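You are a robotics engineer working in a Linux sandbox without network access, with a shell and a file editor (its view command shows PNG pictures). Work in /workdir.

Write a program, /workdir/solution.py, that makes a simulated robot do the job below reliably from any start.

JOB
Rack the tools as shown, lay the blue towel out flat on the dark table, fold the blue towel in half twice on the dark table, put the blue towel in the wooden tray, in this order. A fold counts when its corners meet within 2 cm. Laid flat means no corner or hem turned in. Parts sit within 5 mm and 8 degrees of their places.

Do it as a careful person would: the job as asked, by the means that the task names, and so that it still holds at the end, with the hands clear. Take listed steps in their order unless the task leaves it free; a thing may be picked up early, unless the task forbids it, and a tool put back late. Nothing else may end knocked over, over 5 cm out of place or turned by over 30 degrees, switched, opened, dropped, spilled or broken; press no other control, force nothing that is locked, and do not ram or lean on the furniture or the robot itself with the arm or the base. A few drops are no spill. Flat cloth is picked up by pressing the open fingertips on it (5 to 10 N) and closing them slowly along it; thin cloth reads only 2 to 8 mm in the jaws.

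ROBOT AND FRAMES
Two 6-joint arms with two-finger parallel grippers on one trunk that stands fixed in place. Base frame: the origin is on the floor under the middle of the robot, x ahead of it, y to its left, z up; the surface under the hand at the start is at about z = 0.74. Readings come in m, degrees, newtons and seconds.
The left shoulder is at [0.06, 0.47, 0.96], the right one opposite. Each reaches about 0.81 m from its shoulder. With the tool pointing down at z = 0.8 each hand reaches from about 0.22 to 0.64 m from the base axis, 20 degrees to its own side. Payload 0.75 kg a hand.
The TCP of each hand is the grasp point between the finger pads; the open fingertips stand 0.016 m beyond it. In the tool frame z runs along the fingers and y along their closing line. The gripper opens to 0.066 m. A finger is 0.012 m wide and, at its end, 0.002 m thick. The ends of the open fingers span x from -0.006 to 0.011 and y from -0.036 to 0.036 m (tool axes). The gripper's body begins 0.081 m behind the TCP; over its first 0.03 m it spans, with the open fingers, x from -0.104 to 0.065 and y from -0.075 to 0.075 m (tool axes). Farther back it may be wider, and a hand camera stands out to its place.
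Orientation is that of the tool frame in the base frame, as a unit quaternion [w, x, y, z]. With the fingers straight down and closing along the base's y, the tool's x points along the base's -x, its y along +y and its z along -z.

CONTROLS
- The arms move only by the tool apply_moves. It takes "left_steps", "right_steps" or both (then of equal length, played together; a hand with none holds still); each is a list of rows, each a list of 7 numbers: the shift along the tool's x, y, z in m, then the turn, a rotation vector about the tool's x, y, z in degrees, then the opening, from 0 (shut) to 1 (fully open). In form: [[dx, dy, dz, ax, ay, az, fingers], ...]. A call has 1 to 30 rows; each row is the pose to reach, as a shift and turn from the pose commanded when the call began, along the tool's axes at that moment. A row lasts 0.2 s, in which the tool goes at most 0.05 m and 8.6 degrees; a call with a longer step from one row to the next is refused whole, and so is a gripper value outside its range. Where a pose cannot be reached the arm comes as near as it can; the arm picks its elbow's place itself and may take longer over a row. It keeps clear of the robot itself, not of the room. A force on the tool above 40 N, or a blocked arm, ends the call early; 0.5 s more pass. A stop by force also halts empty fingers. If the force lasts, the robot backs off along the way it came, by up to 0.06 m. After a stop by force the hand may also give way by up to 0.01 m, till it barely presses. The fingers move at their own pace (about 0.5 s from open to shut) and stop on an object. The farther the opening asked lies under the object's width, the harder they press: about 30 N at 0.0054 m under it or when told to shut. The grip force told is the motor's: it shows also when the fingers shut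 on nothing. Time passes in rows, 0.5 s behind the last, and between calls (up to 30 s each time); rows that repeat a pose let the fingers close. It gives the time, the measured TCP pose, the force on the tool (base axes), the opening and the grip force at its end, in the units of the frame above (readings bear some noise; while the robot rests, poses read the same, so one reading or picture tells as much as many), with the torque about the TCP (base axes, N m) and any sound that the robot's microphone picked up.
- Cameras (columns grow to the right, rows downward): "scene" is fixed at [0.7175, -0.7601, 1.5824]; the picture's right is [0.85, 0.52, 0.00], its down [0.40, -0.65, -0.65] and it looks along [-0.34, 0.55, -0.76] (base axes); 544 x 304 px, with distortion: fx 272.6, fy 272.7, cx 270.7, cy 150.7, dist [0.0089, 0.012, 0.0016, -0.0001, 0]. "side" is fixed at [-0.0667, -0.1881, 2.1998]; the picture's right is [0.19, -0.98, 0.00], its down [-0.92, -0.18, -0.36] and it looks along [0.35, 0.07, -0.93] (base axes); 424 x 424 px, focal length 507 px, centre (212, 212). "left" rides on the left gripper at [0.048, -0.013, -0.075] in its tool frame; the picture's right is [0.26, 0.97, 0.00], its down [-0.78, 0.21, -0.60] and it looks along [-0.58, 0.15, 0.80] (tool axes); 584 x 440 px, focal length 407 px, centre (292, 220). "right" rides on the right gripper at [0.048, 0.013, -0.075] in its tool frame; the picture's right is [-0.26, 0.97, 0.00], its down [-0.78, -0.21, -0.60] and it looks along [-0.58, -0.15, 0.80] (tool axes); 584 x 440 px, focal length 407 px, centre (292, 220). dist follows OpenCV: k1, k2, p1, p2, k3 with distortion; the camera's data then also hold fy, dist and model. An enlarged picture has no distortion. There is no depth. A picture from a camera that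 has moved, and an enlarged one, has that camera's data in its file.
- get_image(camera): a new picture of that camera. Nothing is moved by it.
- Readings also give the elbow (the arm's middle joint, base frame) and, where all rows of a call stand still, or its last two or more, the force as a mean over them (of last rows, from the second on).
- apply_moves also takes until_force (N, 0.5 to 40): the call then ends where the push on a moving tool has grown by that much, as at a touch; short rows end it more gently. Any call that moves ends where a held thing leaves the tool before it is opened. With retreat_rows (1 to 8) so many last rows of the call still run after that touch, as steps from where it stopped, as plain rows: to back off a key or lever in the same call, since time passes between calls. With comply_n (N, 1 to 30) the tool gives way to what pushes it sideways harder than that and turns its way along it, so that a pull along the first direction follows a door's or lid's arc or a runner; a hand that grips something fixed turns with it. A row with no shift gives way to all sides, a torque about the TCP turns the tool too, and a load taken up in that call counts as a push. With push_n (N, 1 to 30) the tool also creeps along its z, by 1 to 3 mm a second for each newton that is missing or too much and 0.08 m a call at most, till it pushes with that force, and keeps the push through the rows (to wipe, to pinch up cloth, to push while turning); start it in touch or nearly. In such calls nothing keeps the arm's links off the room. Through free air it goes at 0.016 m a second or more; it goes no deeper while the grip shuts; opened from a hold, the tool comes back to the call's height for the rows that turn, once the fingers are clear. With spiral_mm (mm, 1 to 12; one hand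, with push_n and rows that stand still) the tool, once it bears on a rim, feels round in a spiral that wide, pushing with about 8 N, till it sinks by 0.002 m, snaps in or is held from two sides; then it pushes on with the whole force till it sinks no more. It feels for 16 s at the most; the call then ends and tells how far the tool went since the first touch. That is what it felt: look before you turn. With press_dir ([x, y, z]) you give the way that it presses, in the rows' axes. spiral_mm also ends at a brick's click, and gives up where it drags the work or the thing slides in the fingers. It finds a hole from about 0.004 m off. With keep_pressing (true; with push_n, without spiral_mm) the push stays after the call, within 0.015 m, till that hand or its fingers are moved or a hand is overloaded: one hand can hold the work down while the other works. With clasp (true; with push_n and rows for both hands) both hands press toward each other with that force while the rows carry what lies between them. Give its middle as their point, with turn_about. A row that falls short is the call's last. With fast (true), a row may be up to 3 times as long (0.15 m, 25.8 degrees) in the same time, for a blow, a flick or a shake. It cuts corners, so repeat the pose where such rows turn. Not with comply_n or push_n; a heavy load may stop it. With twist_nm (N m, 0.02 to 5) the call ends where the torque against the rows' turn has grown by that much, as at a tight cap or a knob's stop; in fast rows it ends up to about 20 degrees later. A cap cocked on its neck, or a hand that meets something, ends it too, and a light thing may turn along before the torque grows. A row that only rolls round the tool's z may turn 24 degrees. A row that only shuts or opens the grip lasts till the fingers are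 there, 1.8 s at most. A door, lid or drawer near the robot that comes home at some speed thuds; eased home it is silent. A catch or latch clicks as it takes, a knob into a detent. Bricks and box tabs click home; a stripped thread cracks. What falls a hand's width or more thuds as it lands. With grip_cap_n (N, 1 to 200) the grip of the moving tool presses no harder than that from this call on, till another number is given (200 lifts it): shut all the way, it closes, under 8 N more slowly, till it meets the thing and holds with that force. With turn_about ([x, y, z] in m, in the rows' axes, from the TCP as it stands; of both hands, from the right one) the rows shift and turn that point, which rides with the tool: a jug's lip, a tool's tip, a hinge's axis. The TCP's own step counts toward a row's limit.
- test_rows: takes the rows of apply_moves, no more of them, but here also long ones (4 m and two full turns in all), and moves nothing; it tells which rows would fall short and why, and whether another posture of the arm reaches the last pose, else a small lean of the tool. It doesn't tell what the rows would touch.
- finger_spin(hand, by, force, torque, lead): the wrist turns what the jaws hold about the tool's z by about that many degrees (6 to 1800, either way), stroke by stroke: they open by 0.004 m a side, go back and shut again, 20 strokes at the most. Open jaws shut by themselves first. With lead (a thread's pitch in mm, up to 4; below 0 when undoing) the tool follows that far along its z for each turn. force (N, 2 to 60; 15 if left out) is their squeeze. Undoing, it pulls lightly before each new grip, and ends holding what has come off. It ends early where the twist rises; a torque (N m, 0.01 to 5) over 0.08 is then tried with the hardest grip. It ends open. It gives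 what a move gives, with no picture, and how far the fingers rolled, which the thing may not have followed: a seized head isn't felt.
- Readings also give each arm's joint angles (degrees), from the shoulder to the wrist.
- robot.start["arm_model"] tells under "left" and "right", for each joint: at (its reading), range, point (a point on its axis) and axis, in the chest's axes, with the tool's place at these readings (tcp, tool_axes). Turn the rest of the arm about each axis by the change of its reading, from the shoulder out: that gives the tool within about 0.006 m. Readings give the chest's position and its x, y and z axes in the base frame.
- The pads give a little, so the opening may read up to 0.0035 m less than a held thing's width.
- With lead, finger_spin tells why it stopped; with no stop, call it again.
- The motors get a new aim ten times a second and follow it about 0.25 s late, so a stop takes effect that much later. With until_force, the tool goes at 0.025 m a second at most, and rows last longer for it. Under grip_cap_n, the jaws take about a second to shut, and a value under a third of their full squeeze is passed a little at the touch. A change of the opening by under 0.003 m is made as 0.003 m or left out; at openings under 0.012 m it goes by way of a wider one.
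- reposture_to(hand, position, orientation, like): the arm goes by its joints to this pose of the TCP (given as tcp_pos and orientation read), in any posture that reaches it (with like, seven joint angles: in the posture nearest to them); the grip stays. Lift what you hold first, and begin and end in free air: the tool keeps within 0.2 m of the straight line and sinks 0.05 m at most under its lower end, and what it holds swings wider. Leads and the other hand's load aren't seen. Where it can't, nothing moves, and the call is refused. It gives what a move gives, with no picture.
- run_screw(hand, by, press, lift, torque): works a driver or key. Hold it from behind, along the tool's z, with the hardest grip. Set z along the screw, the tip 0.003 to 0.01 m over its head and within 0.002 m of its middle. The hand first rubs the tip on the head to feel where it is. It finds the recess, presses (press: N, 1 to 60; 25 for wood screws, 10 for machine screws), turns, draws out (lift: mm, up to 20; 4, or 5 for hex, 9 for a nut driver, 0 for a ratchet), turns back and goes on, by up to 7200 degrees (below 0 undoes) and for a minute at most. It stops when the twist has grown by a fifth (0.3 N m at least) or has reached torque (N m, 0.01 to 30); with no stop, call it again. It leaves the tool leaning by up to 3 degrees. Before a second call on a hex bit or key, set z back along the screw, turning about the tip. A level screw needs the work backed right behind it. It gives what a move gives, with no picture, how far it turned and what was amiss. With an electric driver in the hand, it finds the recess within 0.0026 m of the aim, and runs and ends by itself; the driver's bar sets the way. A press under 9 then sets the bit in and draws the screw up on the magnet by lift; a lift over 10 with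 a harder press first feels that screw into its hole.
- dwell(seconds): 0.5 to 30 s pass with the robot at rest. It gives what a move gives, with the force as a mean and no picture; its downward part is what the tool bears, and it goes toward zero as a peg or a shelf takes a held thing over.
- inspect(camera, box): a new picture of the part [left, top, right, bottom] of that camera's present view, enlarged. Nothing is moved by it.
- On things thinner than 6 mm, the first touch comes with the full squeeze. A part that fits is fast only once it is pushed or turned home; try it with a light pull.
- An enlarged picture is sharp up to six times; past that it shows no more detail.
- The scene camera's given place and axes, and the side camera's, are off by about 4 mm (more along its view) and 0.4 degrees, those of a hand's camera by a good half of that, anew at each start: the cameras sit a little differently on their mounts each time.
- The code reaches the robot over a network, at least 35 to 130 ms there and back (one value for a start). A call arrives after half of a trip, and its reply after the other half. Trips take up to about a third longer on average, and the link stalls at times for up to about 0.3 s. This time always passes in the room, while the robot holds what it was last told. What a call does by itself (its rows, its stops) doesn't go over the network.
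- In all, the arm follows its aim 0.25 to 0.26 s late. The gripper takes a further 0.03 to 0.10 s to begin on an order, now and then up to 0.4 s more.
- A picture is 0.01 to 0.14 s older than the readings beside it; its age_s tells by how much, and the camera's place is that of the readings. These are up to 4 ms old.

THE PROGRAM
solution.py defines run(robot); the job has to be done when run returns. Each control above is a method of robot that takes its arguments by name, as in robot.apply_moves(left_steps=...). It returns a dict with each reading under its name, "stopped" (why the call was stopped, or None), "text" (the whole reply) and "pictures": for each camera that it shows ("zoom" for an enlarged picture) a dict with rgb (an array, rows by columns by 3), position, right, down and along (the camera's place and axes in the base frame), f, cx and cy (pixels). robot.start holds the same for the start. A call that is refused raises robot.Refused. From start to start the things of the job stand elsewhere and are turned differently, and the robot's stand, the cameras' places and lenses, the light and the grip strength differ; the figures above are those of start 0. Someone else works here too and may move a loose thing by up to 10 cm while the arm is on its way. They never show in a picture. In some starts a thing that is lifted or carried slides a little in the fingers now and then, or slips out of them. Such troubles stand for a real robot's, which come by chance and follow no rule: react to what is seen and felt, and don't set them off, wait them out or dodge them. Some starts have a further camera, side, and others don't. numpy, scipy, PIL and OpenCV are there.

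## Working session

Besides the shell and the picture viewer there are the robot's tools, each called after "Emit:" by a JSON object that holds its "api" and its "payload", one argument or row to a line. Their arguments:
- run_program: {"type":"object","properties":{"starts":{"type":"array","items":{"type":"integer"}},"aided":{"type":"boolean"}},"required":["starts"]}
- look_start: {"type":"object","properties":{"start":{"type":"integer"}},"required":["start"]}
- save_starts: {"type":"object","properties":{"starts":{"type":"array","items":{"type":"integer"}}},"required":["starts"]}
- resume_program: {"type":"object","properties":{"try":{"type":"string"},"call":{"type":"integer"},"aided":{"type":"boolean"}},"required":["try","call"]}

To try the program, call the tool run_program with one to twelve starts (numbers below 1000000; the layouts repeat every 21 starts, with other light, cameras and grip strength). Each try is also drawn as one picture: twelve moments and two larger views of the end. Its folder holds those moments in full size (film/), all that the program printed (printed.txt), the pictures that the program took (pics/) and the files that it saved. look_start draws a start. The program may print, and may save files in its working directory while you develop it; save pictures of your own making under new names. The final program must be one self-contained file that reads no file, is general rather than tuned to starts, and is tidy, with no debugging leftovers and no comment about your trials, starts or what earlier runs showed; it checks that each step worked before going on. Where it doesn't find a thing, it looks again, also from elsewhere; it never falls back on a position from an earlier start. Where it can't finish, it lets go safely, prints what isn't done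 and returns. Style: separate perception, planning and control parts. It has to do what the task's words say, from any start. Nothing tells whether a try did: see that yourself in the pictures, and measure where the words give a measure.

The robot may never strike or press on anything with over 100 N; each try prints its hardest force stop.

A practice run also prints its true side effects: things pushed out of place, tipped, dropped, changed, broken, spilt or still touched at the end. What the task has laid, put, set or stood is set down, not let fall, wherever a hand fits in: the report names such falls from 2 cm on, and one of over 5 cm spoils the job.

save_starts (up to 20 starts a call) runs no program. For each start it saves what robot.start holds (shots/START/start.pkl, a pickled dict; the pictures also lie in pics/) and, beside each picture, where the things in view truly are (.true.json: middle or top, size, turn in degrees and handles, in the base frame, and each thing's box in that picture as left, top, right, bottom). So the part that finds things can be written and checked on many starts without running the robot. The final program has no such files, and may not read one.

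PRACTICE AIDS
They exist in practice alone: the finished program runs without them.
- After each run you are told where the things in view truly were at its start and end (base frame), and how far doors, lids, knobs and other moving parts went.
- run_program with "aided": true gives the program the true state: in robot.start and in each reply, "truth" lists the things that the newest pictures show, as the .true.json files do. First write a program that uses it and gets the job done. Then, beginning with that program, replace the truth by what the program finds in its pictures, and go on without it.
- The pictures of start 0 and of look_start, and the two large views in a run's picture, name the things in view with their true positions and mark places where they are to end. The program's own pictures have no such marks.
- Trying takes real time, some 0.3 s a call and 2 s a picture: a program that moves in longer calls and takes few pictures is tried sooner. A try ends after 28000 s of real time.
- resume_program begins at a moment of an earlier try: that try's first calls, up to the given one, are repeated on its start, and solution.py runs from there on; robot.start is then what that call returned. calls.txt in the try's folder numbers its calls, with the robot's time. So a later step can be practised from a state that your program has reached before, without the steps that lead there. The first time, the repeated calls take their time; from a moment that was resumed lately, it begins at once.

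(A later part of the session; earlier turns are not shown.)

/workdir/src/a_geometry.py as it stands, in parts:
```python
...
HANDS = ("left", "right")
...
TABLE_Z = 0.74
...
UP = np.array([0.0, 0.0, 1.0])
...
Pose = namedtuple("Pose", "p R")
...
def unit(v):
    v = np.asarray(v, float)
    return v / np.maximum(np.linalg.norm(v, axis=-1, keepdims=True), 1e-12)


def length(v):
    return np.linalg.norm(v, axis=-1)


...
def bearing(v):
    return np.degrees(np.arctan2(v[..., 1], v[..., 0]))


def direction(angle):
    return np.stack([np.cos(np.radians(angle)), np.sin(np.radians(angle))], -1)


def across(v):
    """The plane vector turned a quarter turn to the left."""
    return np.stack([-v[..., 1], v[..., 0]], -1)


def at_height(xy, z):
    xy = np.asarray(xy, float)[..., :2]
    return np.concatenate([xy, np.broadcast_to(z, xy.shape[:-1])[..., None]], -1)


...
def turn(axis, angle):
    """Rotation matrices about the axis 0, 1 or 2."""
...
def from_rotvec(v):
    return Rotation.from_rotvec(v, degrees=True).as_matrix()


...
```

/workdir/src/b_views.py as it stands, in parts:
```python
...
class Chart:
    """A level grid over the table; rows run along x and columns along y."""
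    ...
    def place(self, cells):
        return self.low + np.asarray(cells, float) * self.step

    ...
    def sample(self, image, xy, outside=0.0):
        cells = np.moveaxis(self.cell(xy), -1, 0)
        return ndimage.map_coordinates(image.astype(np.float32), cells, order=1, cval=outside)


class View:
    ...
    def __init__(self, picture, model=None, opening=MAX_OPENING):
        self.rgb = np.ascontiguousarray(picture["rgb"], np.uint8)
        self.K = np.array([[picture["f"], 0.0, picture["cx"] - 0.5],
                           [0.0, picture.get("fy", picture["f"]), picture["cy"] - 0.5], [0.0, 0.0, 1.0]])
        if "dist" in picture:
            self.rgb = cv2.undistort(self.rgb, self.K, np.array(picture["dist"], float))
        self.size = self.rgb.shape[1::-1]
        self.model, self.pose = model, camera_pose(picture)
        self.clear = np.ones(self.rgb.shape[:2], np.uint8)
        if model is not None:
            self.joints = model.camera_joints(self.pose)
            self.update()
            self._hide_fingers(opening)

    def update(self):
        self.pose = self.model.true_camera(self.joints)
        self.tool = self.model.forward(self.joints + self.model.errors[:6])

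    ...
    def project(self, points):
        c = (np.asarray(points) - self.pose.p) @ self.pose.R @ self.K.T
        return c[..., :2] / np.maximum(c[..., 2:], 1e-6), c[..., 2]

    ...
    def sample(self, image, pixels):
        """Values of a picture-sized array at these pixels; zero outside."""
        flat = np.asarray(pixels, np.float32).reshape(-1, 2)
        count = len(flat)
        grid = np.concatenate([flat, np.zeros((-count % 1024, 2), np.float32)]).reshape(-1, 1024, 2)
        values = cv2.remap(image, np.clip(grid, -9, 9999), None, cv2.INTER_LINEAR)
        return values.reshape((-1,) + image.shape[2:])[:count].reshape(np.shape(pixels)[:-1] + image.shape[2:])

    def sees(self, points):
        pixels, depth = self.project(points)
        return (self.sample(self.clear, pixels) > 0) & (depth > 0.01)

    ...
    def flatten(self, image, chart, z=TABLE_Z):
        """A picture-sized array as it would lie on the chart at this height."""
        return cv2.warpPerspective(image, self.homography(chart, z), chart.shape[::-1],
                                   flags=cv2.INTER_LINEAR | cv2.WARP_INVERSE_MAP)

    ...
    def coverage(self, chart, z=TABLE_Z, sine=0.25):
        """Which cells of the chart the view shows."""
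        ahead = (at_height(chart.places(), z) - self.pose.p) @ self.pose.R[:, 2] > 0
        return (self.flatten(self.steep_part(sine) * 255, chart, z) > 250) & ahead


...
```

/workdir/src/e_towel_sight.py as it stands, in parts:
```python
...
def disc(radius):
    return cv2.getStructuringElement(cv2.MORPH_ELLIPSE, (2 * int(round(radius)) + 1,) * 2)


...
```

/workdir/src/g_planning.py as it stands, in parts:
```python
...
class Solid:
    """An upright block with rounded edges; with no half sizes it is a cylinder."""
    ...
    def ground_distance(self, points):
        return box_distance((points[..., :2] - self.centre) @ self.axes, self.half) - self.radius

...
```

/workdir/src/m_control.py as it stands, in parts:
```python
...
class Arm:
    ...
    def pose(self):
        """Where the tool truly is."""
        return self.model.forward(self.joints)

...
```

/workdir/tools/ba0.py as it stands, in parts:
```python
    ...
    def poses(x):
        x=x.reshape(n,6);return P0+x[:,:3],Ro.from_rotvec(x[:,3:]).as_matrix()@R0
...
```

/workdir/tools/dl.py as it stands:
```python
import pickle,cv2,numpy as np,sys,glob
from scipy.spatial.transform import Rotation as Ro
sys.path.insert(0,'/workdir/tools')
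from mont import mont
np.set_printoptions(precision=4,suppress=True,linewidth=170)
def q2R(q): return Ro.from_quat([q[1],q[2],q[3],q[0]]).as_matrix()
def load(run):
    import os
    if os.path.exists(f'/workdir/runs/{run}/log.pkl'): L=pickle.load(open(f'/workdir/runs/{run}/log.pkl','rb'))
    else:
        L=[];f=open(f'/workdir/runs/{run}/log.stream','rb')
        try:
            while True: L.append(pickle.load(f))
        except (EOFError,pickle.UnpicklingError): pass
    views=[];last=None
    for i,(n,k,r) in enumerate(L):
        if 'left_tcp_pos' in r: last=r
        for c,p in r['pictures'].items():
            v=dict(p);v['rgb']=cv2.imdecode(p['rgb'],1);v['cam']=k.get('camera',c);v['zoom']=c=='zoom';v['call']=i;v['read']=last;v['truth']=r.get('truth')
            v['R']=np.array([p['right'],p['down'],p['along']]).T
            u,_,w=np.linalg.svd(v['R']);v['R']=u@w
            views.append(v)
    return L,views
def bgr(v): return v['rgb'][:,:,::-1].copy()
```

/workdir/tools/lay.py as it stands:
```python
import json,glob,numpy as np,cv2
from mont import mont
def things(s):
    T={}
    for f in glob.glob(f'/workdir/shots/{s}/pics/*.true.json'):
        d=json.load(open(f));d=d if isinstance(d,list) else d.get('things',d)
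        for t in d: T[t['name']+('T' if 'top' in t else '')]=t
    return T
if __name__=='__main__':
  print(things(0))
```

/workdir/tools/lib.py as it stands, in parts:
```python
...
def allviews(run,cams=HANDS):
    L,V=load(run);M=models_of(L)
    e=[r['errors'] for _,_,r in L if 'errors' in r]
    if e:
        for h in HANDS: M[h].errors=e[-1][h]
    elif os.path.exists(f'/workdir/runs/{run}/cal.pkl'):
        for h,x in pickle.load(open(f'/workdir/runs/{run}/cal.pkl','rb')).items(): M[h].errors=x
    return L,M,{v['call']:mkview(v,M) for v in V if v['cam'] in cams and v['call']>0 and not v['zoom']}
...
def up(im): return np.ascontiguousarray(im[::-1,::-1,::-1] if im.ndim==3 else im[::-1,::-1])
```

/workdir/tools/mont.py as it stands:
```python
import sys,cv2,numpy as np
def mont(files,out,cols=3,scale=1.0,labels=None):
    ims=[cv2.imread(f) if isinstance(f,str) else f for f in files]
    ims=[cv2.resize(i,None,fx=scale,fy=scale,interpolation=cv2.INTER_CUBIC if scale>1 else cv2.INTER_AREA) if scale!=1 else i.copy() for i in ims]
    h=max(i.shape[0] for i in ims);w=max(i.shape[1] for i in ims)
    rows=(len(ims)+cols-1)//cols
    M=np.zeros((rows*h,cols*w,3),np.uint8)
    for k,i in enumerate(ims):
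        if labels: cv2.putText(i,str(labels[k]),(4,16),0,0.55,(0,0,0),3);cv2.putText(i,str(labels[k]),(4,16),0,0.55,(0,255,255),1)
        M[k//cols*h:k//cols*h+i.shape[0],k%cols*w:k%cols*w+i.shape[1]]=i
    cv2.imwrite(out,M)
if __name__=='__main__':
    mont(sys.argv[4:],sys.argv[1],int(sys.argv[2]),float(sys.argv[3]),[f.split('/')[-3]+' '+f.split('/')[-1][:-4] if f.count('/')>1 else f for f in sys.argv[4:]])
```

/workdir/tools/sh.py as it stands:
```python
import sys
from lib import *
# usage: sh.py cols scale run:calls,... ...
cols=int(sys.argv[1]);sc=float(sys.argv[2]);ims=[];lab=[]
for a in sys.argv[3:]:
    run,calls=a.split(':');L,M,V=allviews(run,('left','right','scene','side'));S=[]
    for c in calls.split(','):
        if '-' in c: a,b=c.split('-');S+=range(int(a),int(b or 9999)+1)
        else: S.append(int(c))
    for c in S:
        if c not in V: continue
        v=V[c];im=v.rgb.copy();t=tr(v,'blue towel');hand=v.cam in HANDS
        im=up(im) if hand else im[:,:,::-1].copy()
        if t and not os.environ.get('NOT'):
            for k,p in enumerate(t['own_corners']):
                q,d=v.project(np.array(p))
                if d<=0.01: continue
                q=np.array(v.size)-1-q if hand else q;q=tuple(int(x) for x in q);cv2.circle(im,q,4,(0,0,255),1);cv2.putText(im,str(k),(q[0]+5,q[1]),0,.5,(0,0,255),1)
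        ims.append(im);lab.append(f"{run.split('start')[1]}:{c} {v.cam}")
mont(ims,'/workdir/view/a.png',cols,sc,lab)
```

View /workdir/view/a.png

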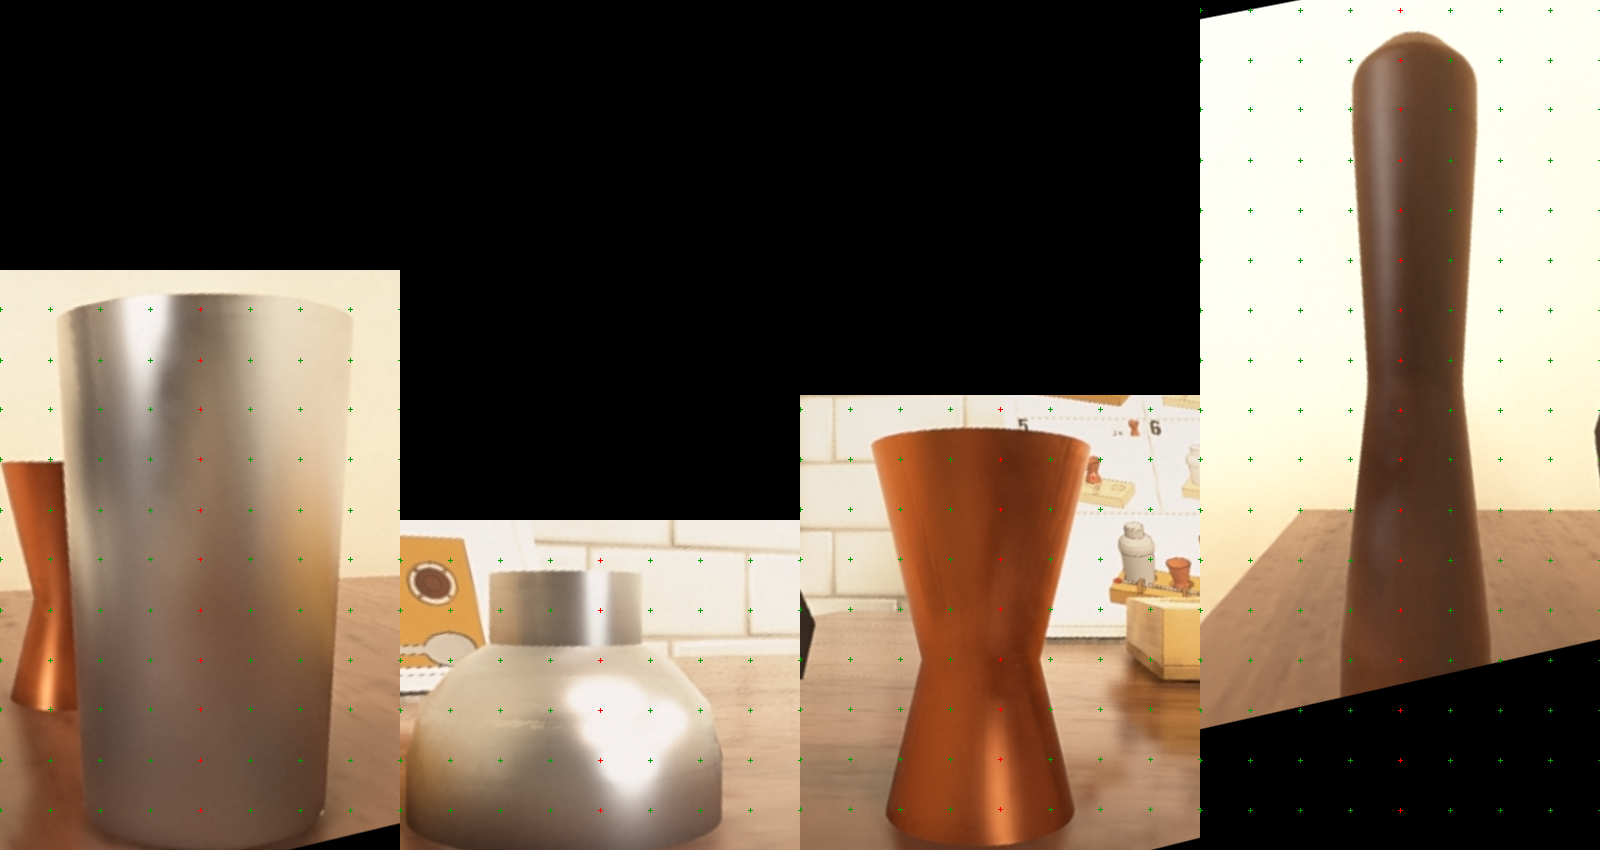

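```bash
cd /workdir/tools && python3 - <<'E'
from lib import *
L,V=load('003_start0')
Z=[v for v in V if v['zoom']];print([(v['call'],v['cam'],v['rgb'].shape) for v in Z])
mont([up(v['rgb']) if v['cam'] in HANDS else v['rgb'][:,:,::-1].copy() for v in Z],'/workdir/view/a.png',4,.55,[str(v['call']) for v in Z])
E
```

```text
Traceback (most recent call last):
  File "<stdin>", line 2, in <module>
  File "/workdir/tools/dl.py", line 11, in load
    L=[];f=open(f'/workdir/runs/{run}/log.stream','rb')
           ~~~~^^^^^^^^^^^^^^^^^^^^^^^^^^^^^^^^^^^^^^^^
FileNotFoundError: [Errno 2] No such file or directory: '/workdir/runs/003_start0/log.stream'
```

View /workdir/view/a.png

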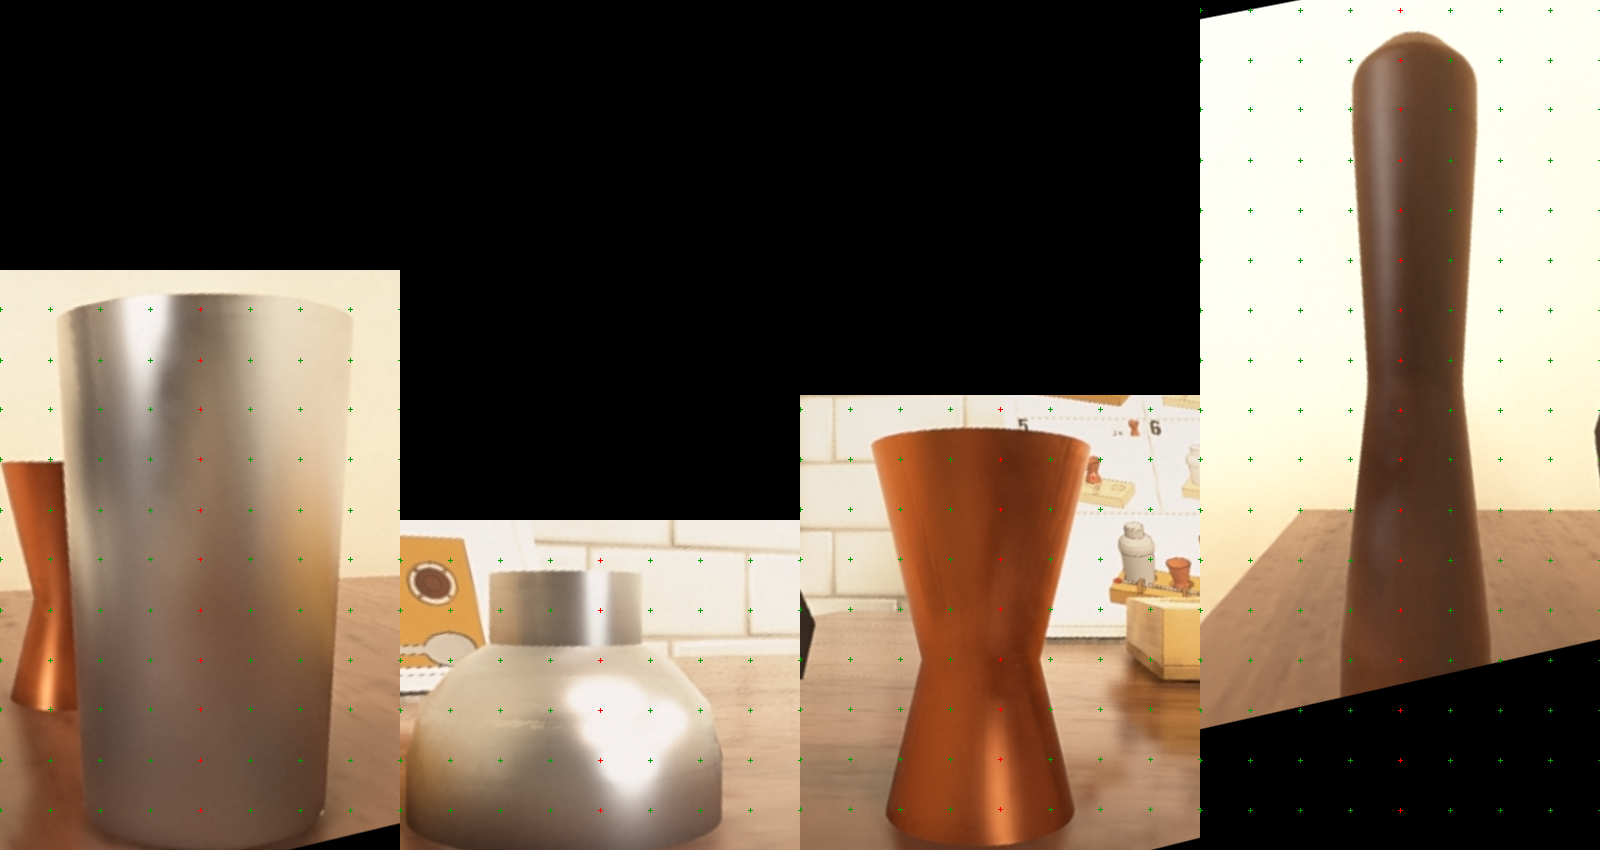

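```bash
cd /workdir/tools && rm -f ../view/a.png; cat > lf.py <<'E'
from lib import *
from lay import things
out=[]
for s in (1,5,8,10,11,9,3):
    L,M,V=allviews('033_start%d'%s);t=things(s)['leaflet'] if 'leaflet' in things(s) else things(s+21).get('leaflet')
    if not t: continue
    c=np.array(t['centre'][:2]);u=direction(t['yaw']);n=-across(u);n*=np.sign(-n[0])
    a,h=np.meshgrid(np.arange(-.215,.215,.0004),np.arange(.13,-.003,-.0004))
    P=at_height(c+a[...,None]*u+n*(.0965-h[...,None]*.342),.74+h*.94)
    for k,v in V.items():
        f=v.sees(P[::10,::10][:,40:100]).mean();d=length(v.pose.p-P[200,700]);co=unit(v.pose.p-P[200,700])@at_height(n*.94,.342)
        out.append((f**3*co/d,s,k,v.sample(v.rgb,v.project(P)[0])[:,:,::-1]))
        out.sort(key=lambda o:-o[0]);out=out[:4]
print([o[:3] for o in out]);cv2.imwrite('/workdir/view/a.png',np.vstack([o[3] for o in out]))
E
python3 lf.py
```

```text
[]Traceback (most recent call last):
  File "/workdir/tools/lf.py", line 14, in <module>
    print([o[:3] for o in out]);cv2.imwrite('/workdir/view/a.png',np.vstack([o[3] for o in out]))
                                                                  ~~~~~~~~~^^^^^^^^^^^^^^^^^^^^^
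    return _nx.concatenate(arrs, 0, dtype=dtype, casting=casting)
           ~~~~~~~~~~~~~~~^^^^^^^^^^^^^^^^^^^^^^^^^^^^^^^^^^^^^^^
ValueError: need at least one array to concatenate
```

View /workdir/view/a.png

```text
The path /workdir/view/a.png does not exist. Please provide a valid path.
```

```bash
cd /workdir/tools && cat >> lib.py <<'E'
def truth(L,last=False):
    T={}
    for _,_,r in (L if last else L[::-1]):
        for t in r.get('truth') or []: T[t['name']+('T' if 'top' in t else '')]=t
    return T
E
sed -i "s/t=things(s)\['leaflet'\].*/t=truth(L).get('leaflet')/" lf.py; python3 lf.py
```

```text
[(np.float64(2.0375539401696385), 9, 51), (np.float64(1.9250865907957764), 10, 11), (np.float64(1.835283457270129), 11, 11), (np.float64(1.5856538574937953), 11, 49)]
```

View /workdir/view/a.png

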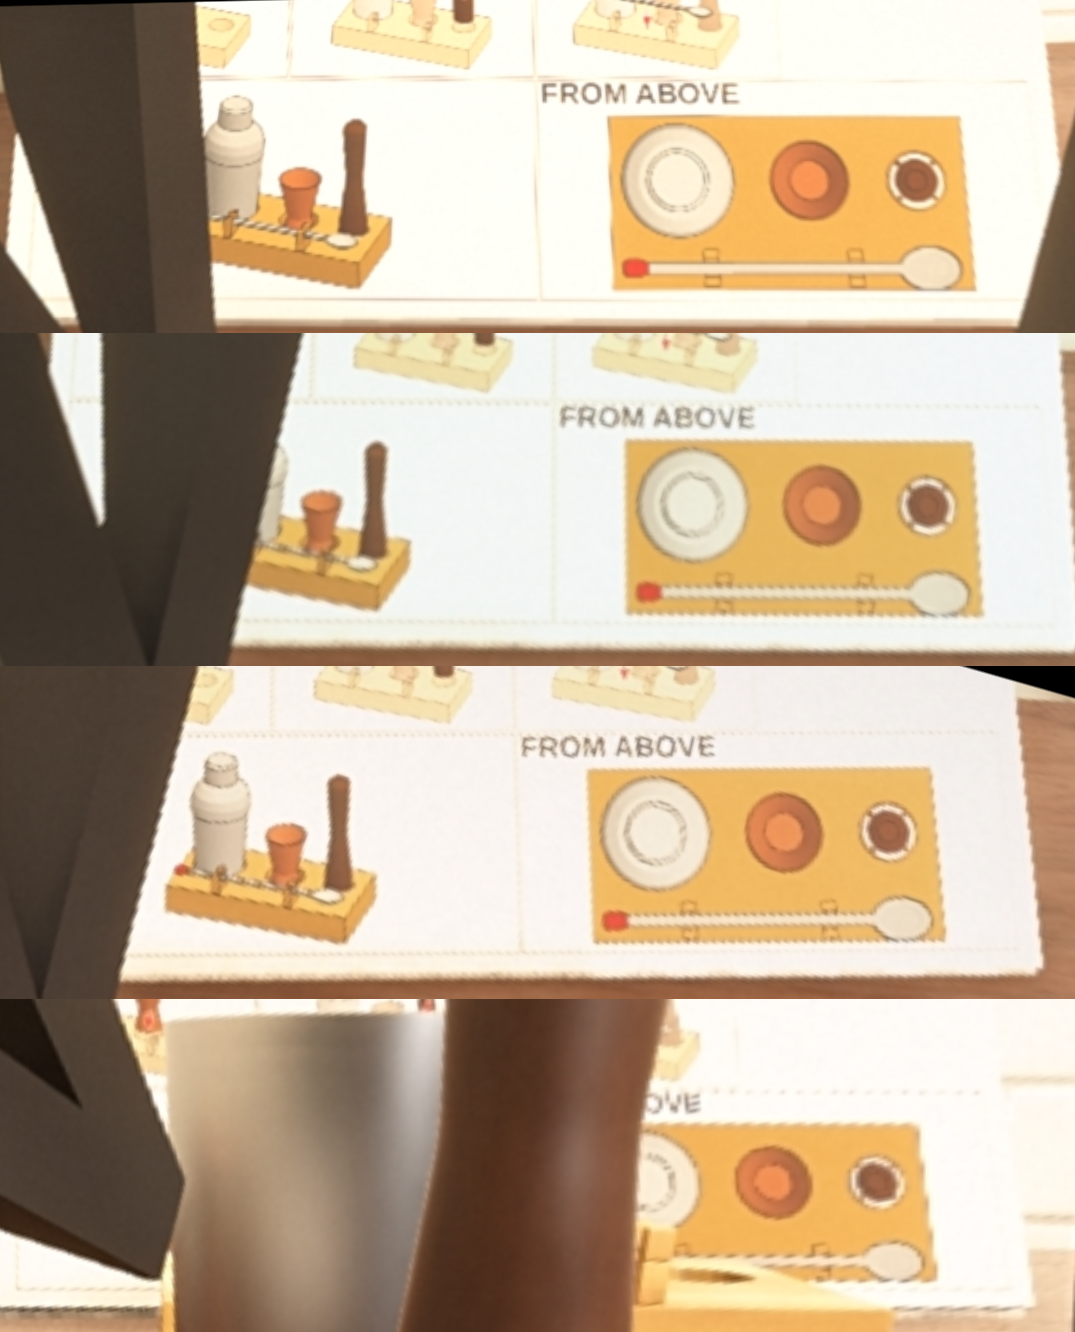

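```bash
cd /workdir/tools && rm -f ../view/a.png; cat > sp.py <<'E'
from lib import *
def grid(v,o,u,w,ra,rb,step):
    a,b=np.meshgrid(np.arange(*ra,step),np.arange(rb[1],rb[0],-step));im=v.sample(v.rgb,v.project(o+a[...,None]*u+b[...,None]*w)[0])[:,:,::-1].copy()
    for x in np.arange(np.ceil(ra[0]*100),ra[1]*100)*.01:
        for y in np.arange(np.ceil(rb[0]*100),rb[1]*100)*.01: cv2.drawMarker(im,(int((x-ra[0])/step),int((rb[1]-y)/step)),(0,160,0) if abs(x)>1e-6 and abs(y)>1e-6 else (255,0,0),cv2.MARKER_CROSS,3,1)
    return im
ims=[]
for s,call,side in ((2,48,0),(6,48,0),(11,55,1)):
    L,M,V=allviews('033_start%d'%s);t=truth(L)['short bar spoon'];u=at_height(direction(t['yaw']),0)
    ims.append(grid(V[call],at_height(t['centre'],.74 if side else .757),u,UP if side else np.cross(UP,u),(-.105,.105),(-.005,.035) if side else (-.025,.025),.0002))
L,M,V=allviews('033_start11');t=truth(L)['tool stand'];u=at_height(direction(t['yaw']),0);w=np.cross(UP,u)
ims.append(grid(V[59],at_height(t['centre'],.74)-.045*u,w,UP,(-.06,.045),(.02,.06),.0001))
L,M,V=allviews('033_start1');t=truth(L)['tool stand'];u=at_height(direction(t['yaw']),0);w=np.cross(UP,u)
ims.append(grid(V[61],at_height(t['centre'],.74)-.036*w,u,UP,(-.105,.105),(.0,.06),.0002))
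cv2.imwrite('/workdir/view/a.png',np.vstack([i[:,:1049] for i in ims]))
E
python3 sp.py
```

```text
Traceback (most recent call last):
  File "/workdir/tools/sp.py", line 10, in <module>
    ims.append(grid(V[call],at_height(t['centre'],.74 if side else .757),u,UP if side else np.cross(UP,u),(-.105,.105),(-.005,.035) if side else (-.025,.025),.0002))
                    ~^^^^^^
KeyError: 48
```

View /workdir/view/a.png

```text
The path /workdir/view/a.png does not exist. Please provide a valid path.
```

```bash
cd /workdir/tools && grep -h -E "view|hover" ../runs/033_start2/o.txt ../runs/033_start6/o.txt ../runs/033_start11/o.txt| tr '\n' ' '; sed -i 's/(2,48,0),(6,48,0)/(2,49,0),(6,49,0)/' sp.py; python3 sp.py
```

```text
[29 36s] view small shaker [31 38s] hover small shaker [33 41s] view strainer top [35 42s] hover strainer top [37 46s] view shaker cap [39 50s] hover shaker cap [41 54s] view copper jigger [43 55s] hover copper jigger [45 58s] view walnut muddler [47 60s] hover walnut muddler [49 62s] view short bar spoon [51 65s] view tool stand [29 37s] view small shaker [31 38s] hover small shaker [33 42s] view strainer top [35 43s] hover strainer top [37 46s] view shaker cap [39 47s] hover shaker cap [41 50s] view copper jigger [43 51s] hover copper jigger [45 54s] view walnut muddler [47 55s] hover walnut muddler [49 58s] view short bar spoon [51 61s] view tool stand [29 38s] view small shaker [32 43s] hover small shaker [34 47s] view strainer top [37 50s] hover strainer top [39 55s] view shaker cap [42 59s] hover shaker cap [44 64s] view copper jigger [47 69s] hover copper jigger [49 73s] view walnut muddler [52 77s] hover walnut muddler [55 85s] view short bar spoon [59 93s] view tool stand 
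```

View /workdir/view/a.png

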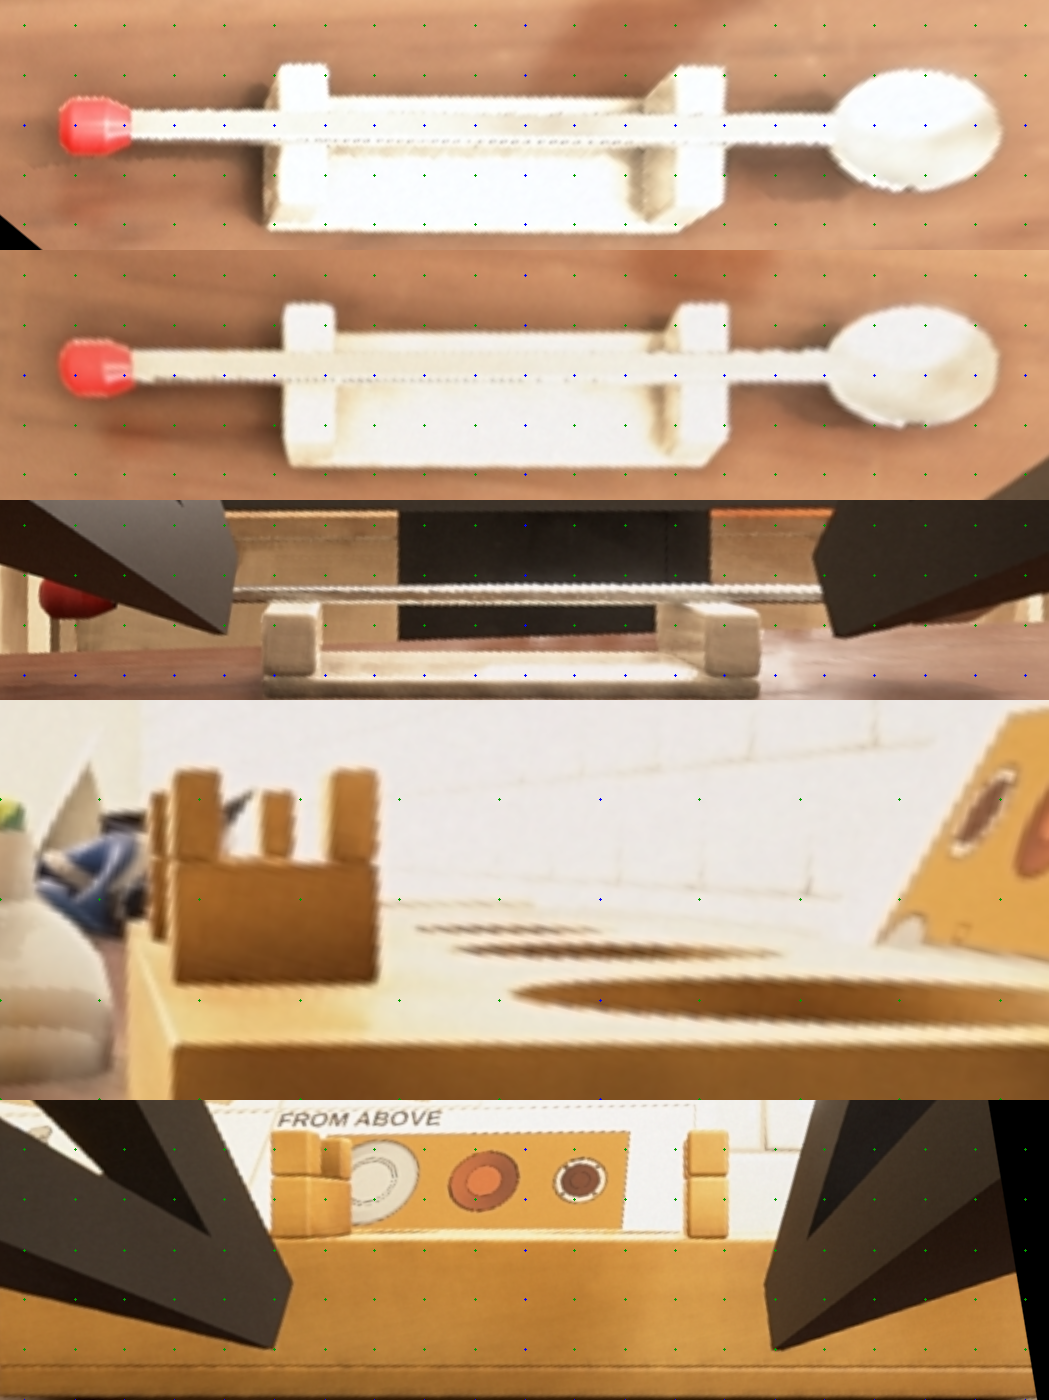

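```bash
cd /workdir && cat > src/c_things.py <<'E'
# ======================================================================================
# Perception: what the rigid things look like
# ======================================================================================

def line(a, b, spacing=0.005):
    """Points along a straight edge, each followed by the edge's direction."""
    a, b = np.array(a, float), np.array(b, float)
    count = max(int(length(b - a) / spacing), 1)
    return np.hstack([a + (np.arange(count)[:, None] + 0.5) / count * (b - a), np.tile(unit(b - a), (count, 1))])


def oval(centre, radii, spacing=0.003):
    """Points round a level ellipse, each followed by its direction there."""
    spokes = direction(np.linspace(0.0, 360.0, max(int(2 * np.pi * np.mean(radii) / spacing), 12), endpoint=False))
    return np.hstack([centre + at_height(spokes * radii, 0.0), at_height(unit(across(spokes) * radii), 0.0)])


def frame(half, z, spacing=0.005):
    """The four edges of a level rectangle round the origin."""
    corners = at_height(np.array([[1, 1], [-1, 1], [-1, -1], [1, -1]]) * half, z)
    return np.vstack([line(a, b, spacing) for a, b in zip(corners, np.roll(corners, 1, 0))])


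class Shape:
    """A thing's edges in its own frame, whose origin is under its middle on the table.

    It fills the blocks (x, y, half length, half width, rounding, height) and looks the same after so many degrees of turn.
    """

    def __init__(self, edges, blocks, period=360.0):
        self.edges, self.blocks, self.period = edges, blocks, period
        self.level_edges = edges[np.abs(edges[:, 5]) < 1e-6]
        self.height = max(block[5] for block in blocks)

    def contour(self, eye):
        return self.edges


class TurnedShape(Shape):
    """A thing that is round about its upright axis. Its profile (radius, height) runs from the foot upward."""

    def __init__(self, *profile):
        self.profile = np.array(profile)
        rising = self.profile[:np.argmax(self.profile[:, 1]) + 1]
        self.levels = np.linspace(0.0, rising[-1, 1], 40)
        self.radii = np.interp(self.levels, rising[:, 1], rising[:, 0])
        self.radius, self.foot_radius = self.profile[:, 0].max(), self.profile[0, 0]
        self.normals = -across(unit(np.diff(self.profile, axis=0, prepend=[[0.0, 0.0]])))
        self.rings = [oval((0.0, 0.0, z), (r, r)) for r, z in self.profile[:-1]]
        blocks = [(0.0, 0.0, 0.0, 0.0, r, z) for n, (r, z) in enumerate(rising) if r >= rising[n:, 0].max()]
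        super().__init__(np.vstack(self.rings), blocks, period=0.0)

    def radius_at(self, z):
        return np.interp(z, self.levels, self.radii)

    def contour(self, eye):
        """The outline and the sharp rims that show from this place."""
        parts = []
        for ring, start, end, before, normal in zip(self.rings, self.profile, self.profile[1:], self.normals, self.normals[1:]):
            outward = ring[:, :2] @ eye[:2] / start[0] - start[0]
            facing = [n[0] * outward + n[1] * (eye[2] - start[1]) > 0 for n in (before, normal)]
            parts.append(ring[facing[0] | facing[1] if before @ normal < 0.75 else facing[0] != facing[1]])
            lever, grazing = normal[0] * length(eye[:2]), normal @ start - normal[1] * eye[2]
            if abs(grazing) < lever:
                for side in (-1.0, 1.0):
                    spoke = direction(bearing(eye) + side * np.degrees(np.arccos(grazing / lever)))
                    parts.append(line(at_height(start[0] * spoke, start[1]), at_height(end[0] * spoke, end[1]), 0.003))
        edges = np.vstack(parts)
        points = edges[:, None, :3]
        share = (self.levels - points[..., 2]) / (eye[2] - points[..., 2] + 1e-9)
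        sights = points[..., :2] + share[..., None] * (eye[:2] - points[..., :2])
        return edges[~((share > 0.003) & (share < 1.0) & (length(sights) < self.radii - 0.0008) & (points[..., 2] < self.height)).any(1)]


STAND_HALF, STAND_TOP, HOLE_FLOOR = np.array([0.100, 0.048]), 0.032, 0.006
HOLES = {"shaker": (-0.062, 0.012, 0.0272), "jigger": (0.012, 0.012, 0.0200), "muddler": (0.072, 0.012, 0.0162)}
FORKS, FORK_Y, FORK_SADDLE, FORK_TOP = (-0.045, 0.035), -0.036, 0.044, 0.053
REST_TOP, SHAFT_THICKNESS, SHAFT_WIDTH = 0.016, 0.003, 0.006
SHAFT_Z = REST_TOP + SHAFT_THICKNESS / 2

SHAPES = {
    "stand": Shape(np.vstack([frame(STAND_HALF, STAND_TOP)] + [oval((x, y, STAND_TOP), (r, r)) for x, y, r in HOLES.values()]),
                   [(0.0, 0.0, *STAND_HALF, 0.0, STAND_TOP)] + [(x, FORK_Y, 0.004, 0.010, 0.0, FORK_TOP) for x in FORKS]),
    "shaker": TurnedShape((0.024, 0.0), (0.030, 0.098), (0.0288, 0.098), (0.0287, 0.096)),
    "strainer": TurnedShape((0.032, 0.0), (0.032, 0.009), (0.0285, 0.020), (0.022, 0.029), (0.0152, 0.033), (0.0152, 0.048), (0.0, 0.048)),
    "jigger": TurnedShape((0.0187, 0.0), (0.012, 0.030), (0.0218, 0.073), (0.0206, 0.073), (0.0202, 0.071)),
    "muddler": TurnedShape((0.015, 0.0), (0.015, 0.035), (0.0095, 0.084), (0.0124, 0.138), (0.0118, 0.146), (0.006, 0.152), (0.0, 0.152)),
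    "spoon": Shape(np.vstack([line((-0.079, y, SHAFT_Z), (0.061, y, SHAFT_Z)) for y in (-0.0032, 0.0032)]
                             + [oval((-0.086, 0.0, SHAFT_Z), (0.0072, 0.0058), 0.0015), oval((0.0775, 0.0, SHAFT_Z), (0.0165, 0.0118), 0.002)]),
                   [(0.0, 0.0, 0.094, 0.012, 0.0, 0.023)]),
    "cap": TurnedShape((0.0178, 0.0), (0.0178, 0.020), (0.0155, 0.023), (0.0, 0.023)),
    "tray": Shape(np.vstack([frame((0.125, 0.100), 0.030, 0.008), frame((0.119, 0.094), 0.030, 0.008)]),
                  [(0.0, 0.0, 0.125, 0.100, 0.0, 0.030)], period=180.0),
}


E
cat > src/d_thing_sight.py <<'E'
# ======================================================================================
# Perception: finding the rigid things
# ======================================================================================

Sighting = namedtuple("Sighting", "pose fit")


def standing(place, yaw=0.0):
    return Pose(at_height(place, TABLE_Z), turn(2, yaw))


def edge_field(image):
    """The edges of a colour image with even contrast, as the cosine and sine of twice their normal's angle."""
    dx, dy = (cv2.Sobel(image, cv2.CV_32F, *order) / 8.0 for order in ((1, 0), (0, 1)))
    field = np.dstack([(dx * dx - dy * dy).sum(-1), 2.0 * (dx * dy).sum(-1)])
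    return field / (cv2.GaussianBlur(np.hypot(field[..., 0], field[..., 1]), (0, 0), 1.5) + 0.03)[..., None]


def normal_code(tangents):
    """What the edge field holds on an edge that runs this way."""
    x, y = np.moveaxis(unit(tangents), -1, 0)
    return np.stack([y * y - x * x, -2.0 * x * y], -1)


def soft_picture(view, sigma):
    return cv2.GaussianBlur(np.sqrt(view.rgb.astype(np.float32) + 8.0), (0, 0), sigma)


def edge_pyramid(view):
    if view.edges is None:
        view.edges = [edge_field(soft_picture(view, 0.8)) * view.clear[..., None]]
        for _ in range(4):
            view.edges.append(cv2.pyrDown(view.edges[-1]))
    return view.edges


def edge_support(shape, poses, view):
    """How well the view shows the contour at each of these poses, which are much alike: a sum, and the number of its points."""
    edges = shape.contour((view.pose.p - poses.p[0]) @ poses.R[0])
    points = poses.p[0] + edges[:, :3] @ poses.R[0].T
    seen = view.sees(points)
    if seen.sum() < 8:
        return np.zeros(len(poses.p)), 0
    pixels = view.project(poses.p[:, None] + edges[seen, :3] @ np.swapaxes(poses.R, 1, 2))[0]
    code = normal_code(view.project(points[seen] + 1e-4 * edges[seen, 3:] @ poses.R[0].T)[0] - pixels[0])
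    level = int(np.clip(np.log2(length(pixels - pixels[0]).mean() + 1e-6) - 0.5, 0, 4))
    return (view.sample(edge_pyramid(view)[level], pixels / 2 ** level) * code).sum((1, 2)), seen.sum()


def fit_of(shape, pose, views):
    """About 1 if all of the contour that is in view shows at this pose, about 0 if the thing is not there."""
    total, count = np.sum([[s[0], n] for view in views for s, n in [edge_support(shape, Pose(pose.p[None], pose.R[None]), view)]], 0)
    return total / (count + 20.0)


def align(shape, pose, views, spread, about=None):
    """The pose nearby at which the shape fits the views best.

    spread tells how far it may be shifted along and turned about the axes of a frame, by default the thing's own.
    """
    about, spread = about or pose, np.array(spread, float)
    random = np.random.default_rng(0)
    mean, covariance = np.zeros(6), np.eye(6)

    def moved(steps):
        R = about.R @ from_rotvec(steps[..., 3:] * spread[3:]) @ about.R.T
        return Pose(about.p + (steps[..., :3] * spread[:3]) @ about.R.T + R @ (pose.p - about.p), R @ pose.R)

    for _ in range(5 + 3 * np.count_nonzero(spread)):
        steps = np.vstack([mean, random.multivariate_normal(mean, covariance, 40 * np.count_nonzero(spread))]) * (spread > 0)
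        sums, counts = zip(*(edge_support(shape, moved(steps), view) for view in views))
        best = steps[np.argsort(0.002 * (steps ** 2).sum(1) - np.sum(sums, 0) / (sum(counts) + 20.0))[:len(steps) // 6]]
        covariance = 0.25 * covariance + 0.75 * (best - mean).T @ (best - mean) / len(best)
        mean = best.mean(0)
    return Sighting(moved(mean), fit_of(shape, moved(mean), views))


def align_standing(shape, pose, views, shift=0.003):
    return align(shape, pose, views, (shift, shift, 0.0, 0.0, 0.0, 500.0 * shift * (shape.period > 0)))


def level_field(views, chart, z):
    """The edges that the views agree on at this height, on the chart."""
    total, weight = np.zeros(chart.shape + (2,), np.float32), np.full(chart.shape, 0.7, np.float32)
    for view in views:
        seen = cv2.erode(view.coverage(chart, z, 0.35).astype(np.uint8), disc(2))
        if seen.any():
            blur = max(0.4 * chart.step * view.K[0, 0] / (view.pose.p[2] - z), 0.6)
            total += edge_field(view.flatten(soft_picture(view, blur), chart, z)) * seen[..., None]
            weight += seen
    return cv2.GaussianBlur(total / weight[..., None], (0, 0), 0.8)


def likely_places(shape, views, chart, allowed, count):
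    """The poses on the allowed cells of the chart where the shape's level edges show best."""
    edges = shape.level_edges
    reach = length(edges[:, :2]).max()
    half = int(reach / chart.step) + 2
    wide = Chart(chart.low - half * chart.step, chart.place(np.array(chart.shape) - 1 + half), chart.step)
    fields = {z: level_field(views, wide, TABLE_Z + z) for z in np.unique(edges[:, 2])}
    best, best_yaw = np.full((2,) + chart.shape, -1.0, np.float32)
    for yaw in np.arange(0.0, shape.period + 1e-6, np.degrees(2.0 * chart.step / reach)):
        R = turn(2, yaw)[:2, :2]
        cells, code = np.round(edges[:, :2] @ R.T / chart.step).astype(int) + half, normal_code((edges[:, 3:5] @ R.T)[:, ::-1])
        score = np.zeros(chart.shape, np.float32)
        for z, field in fields.items():
            kernel = np.zeros((2 * half + 1,) * 2 + (2,), np.float32)
            np.add.at(kernel, tuple(cells[edges[:, 2] == z].T), code[edges[:, 2] == z])
            score += cv2.matchTemplate(field, kernel, cv2.TM_CCORR)
        best_yaw[score > best] = yaw
        best = np.maximum(best, score)
    best *= allowed
    peaks = np.argwhere((best == ndimage.maximum_filter(best, int(0.02 / chart.step))) & (best > 0.6 * best.max()))
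    peaks = sorted(peaks, key=lambda cell: -best[tuple(cell)])[:count]
    return [standing(chart.place(cell), best_yaw[tuple(cell)]) for cell in peaks]


def nearest_views(shape, pose, views, count=5):
    """The views that show the most of a thing at this pose from the nearest."""
    points = pose.p + shape.edges[::3, :3] @ pose.R.T
    return sorted(views, key=lambda view: -view.sees(points).mean() / length(view.pose.p - pose.p))[:count]


def find(shape, views, low, high, taken):
    """The best sighting of a thing that stands between these corners and off the solids that are taken; or None."""
    chart = Chart(low, high, 0.0015 if shape.period == 0 else 0.0025)
    places = chart.places()
    allowed = np.all([np.ones(chart.shape, bool)] + [solid.ground_distance(places) > 0.008 for solid in taken], 0)
    sightings = [align_standing(shape, pose, nearest_views(shape, pose, views)) for pose in likely_places(shape, views, chart, allowed, 3)]
    return max(sightings, key=lambda sighting: sighting.fit, default=None)


def solids_of(shape, pose):
    yaw = bearing(pose.R[:, 0])
    return [Solid(pose.p + pose.R @ (x, y, 0.0), pose.p[2] + top, (a, b), yaw, radius) for x, y, a, b, radius, top in shape.blocks]


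E
sed -i 's/        self.clear = np.ones(self.rgb.shape\[:2\], np.uint8)/&\n        self.edges = None/' src/b_views.py
cat > tools/det.py <<'E'
from lib import *
from lay import things
import time
NAMES={'stand':'tool stand','shaker':'small shaker','strainer':'strainer top','jigger':'copper jigger','muddler':'walnut muddler','spoon':'short bar spoon','cap':'shaker cap','tray':'wooden tray','leaflet':'leaflet'}
if __name__=='__main__':
  cv2.setNumThreads(1)
  for run in sys.argv[1:]:
    L,M,V=allviews(run);T=things(int(run.split('start')[1])%21);T.update(truth(L));vs=[v for k,v in V.items() if k<=21];taken=[];t=time.time();o=[]
    for n,sh in SHAPES.items():
        low,high=((.3,-.65),(.7,-.1)) if n=='tray' else ((.26,-.15),(.72,.68))
        s=find(sh,vs,low,high,taken)
        if s is None: o.append(n+' NONE');continue
        taken+=solids_of(sh,s.pose);tt=T[NAMES[n]];e=(s.pose.p[:2]-tt['centre'][:2])*1e3
        o.append('%s %.2f %.0f,%.0f'%(n[:4],s.fit,*e)+(' %.1f'%((bearing(s.pose.R[:,0])-tt['yaw']+sh.period/2)%sh.period-sh.period/2) if sh.period else '')+'!!'*int(length(e)>12))
    print(run[9:],' | '.join(o),'%.0fs'%(time.time()-t),flush=True)
E
cd tools; (python3 det.py 033_start{0,1,2,3,4,5} > /tmp/d1 & python3 det.py 033_start{6,7,8,9,10,11} >/tmp/d2; wait; cat /tmp/d1 /tmp/d2)
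```

```text
0 stan 1.47 1,-2 -0.1 | shak 0.91 -2,-3 | stra 0.97 1,-3 | jigg 0.97 -0,-2 | mudd 1.19 1,-4 | spoo 0.51 208,-3 -7.2!! | cap 1.07 2,-1 | tray 1.06 3,-2 -0.2 12s
1 stan 1.65 3,-2 -0.3 | shak 0.95 3,-2 | stra 0.94 4,-1 | jigg 1.17 3,-1 | mudd 0.95 4,-2 | spoo 0.95 3,-1 -0.1 | cap 1.01 3,-1 | tray 1.20 1,-1 0.1 11s
2 stan 1.66 -2,-2 -0.5 | shak 1.08 -1,-2 | stra 1.15 -1,-2 | jigg 1.12 -1,-2 | mudd 1.27 -1,-2 | spoo 0.70 -1,0 -0.3 | cap 1.05 -1,-2 | tray 1.09 -2,1 -0.1 11s
3 stan 1.76 9,-3 -0.8 | shak 1.11 9,-2 | stra 1.01 8,-2 | jigg 0.95 9,-2 | mudd 1.41 7,-3 | spoo 0.46 79,-448 93.7!! | cap 1.15 7,-4 | tray 1.22 5,-4 0.2 10s
4 stan 1.37 0,-2 0.4 | shak 0.96 1,-3 | stra 0.62 2,-2 | jigg 0.18 185,-328!! | mudd 0.13 182,-186!! | spoo 0.51 80,-456 90.7!! | cap 0.31 -153,352!! | tray 1.10 4,-1 0.8 11s
5 stan 1.58 5,-2 -0.6 | shak 0.89 7,-1 | stra 0.80 6,-1 | jigg 1.08 4,-1 | mudd 1.01 6,-1 | spoo 0.39 357,-94 -179.8!! | cap 0.96 6,-2 | tray 1.25 -1,-1 -0.7 11s
6 stan 1.50 1,-3 -0.1 | shak 1.00 2,-1 | stra 0.82 2,-2 | jigg 0.84 3,-2 | mudd 1.25 1,-2 | spoo 0.48 401,-228 169.2!! | cap 0.95 1,-2 | tray 1.15 0,-2 0.1 12s
7 stan 1.63 -3,-5 -0.4 | shak 1.03 -2,-2 | stra 0.94 -1,-3 | jigg 0.89 1,-6 | mudd 1.00 1,-5 | spoo 0.40 236,-108 -159.1!! | cap 0.89 -0,-2 | tray 1.05 -9,-2 -0.9 11s
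8 stan 1.58 -1,1 -0.3 | shak 0.90 -1,1 | stra 0.95 -1,1 | jigg 0.95 -1,1 | mudd 1.18 -2,1 | spoo 0.42 428,60 10.0!! | cap 0.95 -1,1 | tray 1.21 -1,-0 -0.4 12s
9 stan 1.57 -6,1 -0.3 | shak 0.90 -7,1 | stra 0.94 -6,0 | jigg 0.94 -6,1 | mudd 0.89 -6,0 | spoo 0.52 425,-89 -10.1!! | cap 1.07 -5,-0 | tray 1.14 -4,-1 -0.3 11s
10 stan 1.57 3,-6 -0.1 | shak 0.93 5,-4 | stra 0.87 2,-4 | jigg 0.93 3,-3 | mudd 1.06 4,-5 | spoo 0.49 435,-150 2.3!! | cap 1.14 0,-4 | tray 1.08 -2,-4 -0.1 11s
11 stan 1.49 3,5 1.1 | shak 1.05 3,3 | stra 1.07 5,4 | jigg 0.98 2,4 | mudd 1.11 3,3 | spoo 0.87 3,3 0.6 | cap 1.11 7,3 | tray 1.11 11,2 0.5 11s
```

```bash
cd /workdir/tools && rm -f ../view/a.png; python3 - <<'E'
from det import *
for s in (0,3,4,5,6,8,9,10):
    L,M,V=allviews('033_start%d'%s);T=things(s);vs=[v for k,v in V.items() if k<=21];t=T['short bar spoon'];sh=SHAPES['spoon'];p=standing(t['centre'],t['yaw'])
    pts=p.p+sh.edges[:,:3]@p.R.T;a=align_standing(sh,p,nearest_views(sh,p,vs),.005)
    print(s,[round(v.sees(pts).mean(),1).item() for v in vs if v.sees(pts).any()],round(a.fit,2),(a.pose.p-p.p)[:2])
E
NOT=1 python3 sh.py 4 .62 033_start4:2,5,8,11,14,17,20 033_start0:2,5,8,11,14,17,20,3,6
```

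```text
0 [0.3, 0.9, 1.0, 0.2] 0.63 [-0.0002 -0.0021]
3 [0.4, 0.7, 0.9] 0.75 [ 0.0084 -0.0002]
4 [0.3, 0.7, 0.9, 0.3] 0.36 [0.0018 0.0001]
5 [0.7, 0.3, 0.5] 0.86 [0.006 0.001]
6 [0.1, 0.6, 0.6, 0.3] 0.7 [0.0018 0.001 ]
8 [0.1, 0.0, 1.0, 0.7] 0.34 [-0.0011  0.0025]
9 [0.3, 0.2, 0.2, 1.0, 0.9] 0.74 [-0.0065  0.0006]
10 [0.7, 0.4, 0.4] 0.94 [ 0.003  -0.0016]
```

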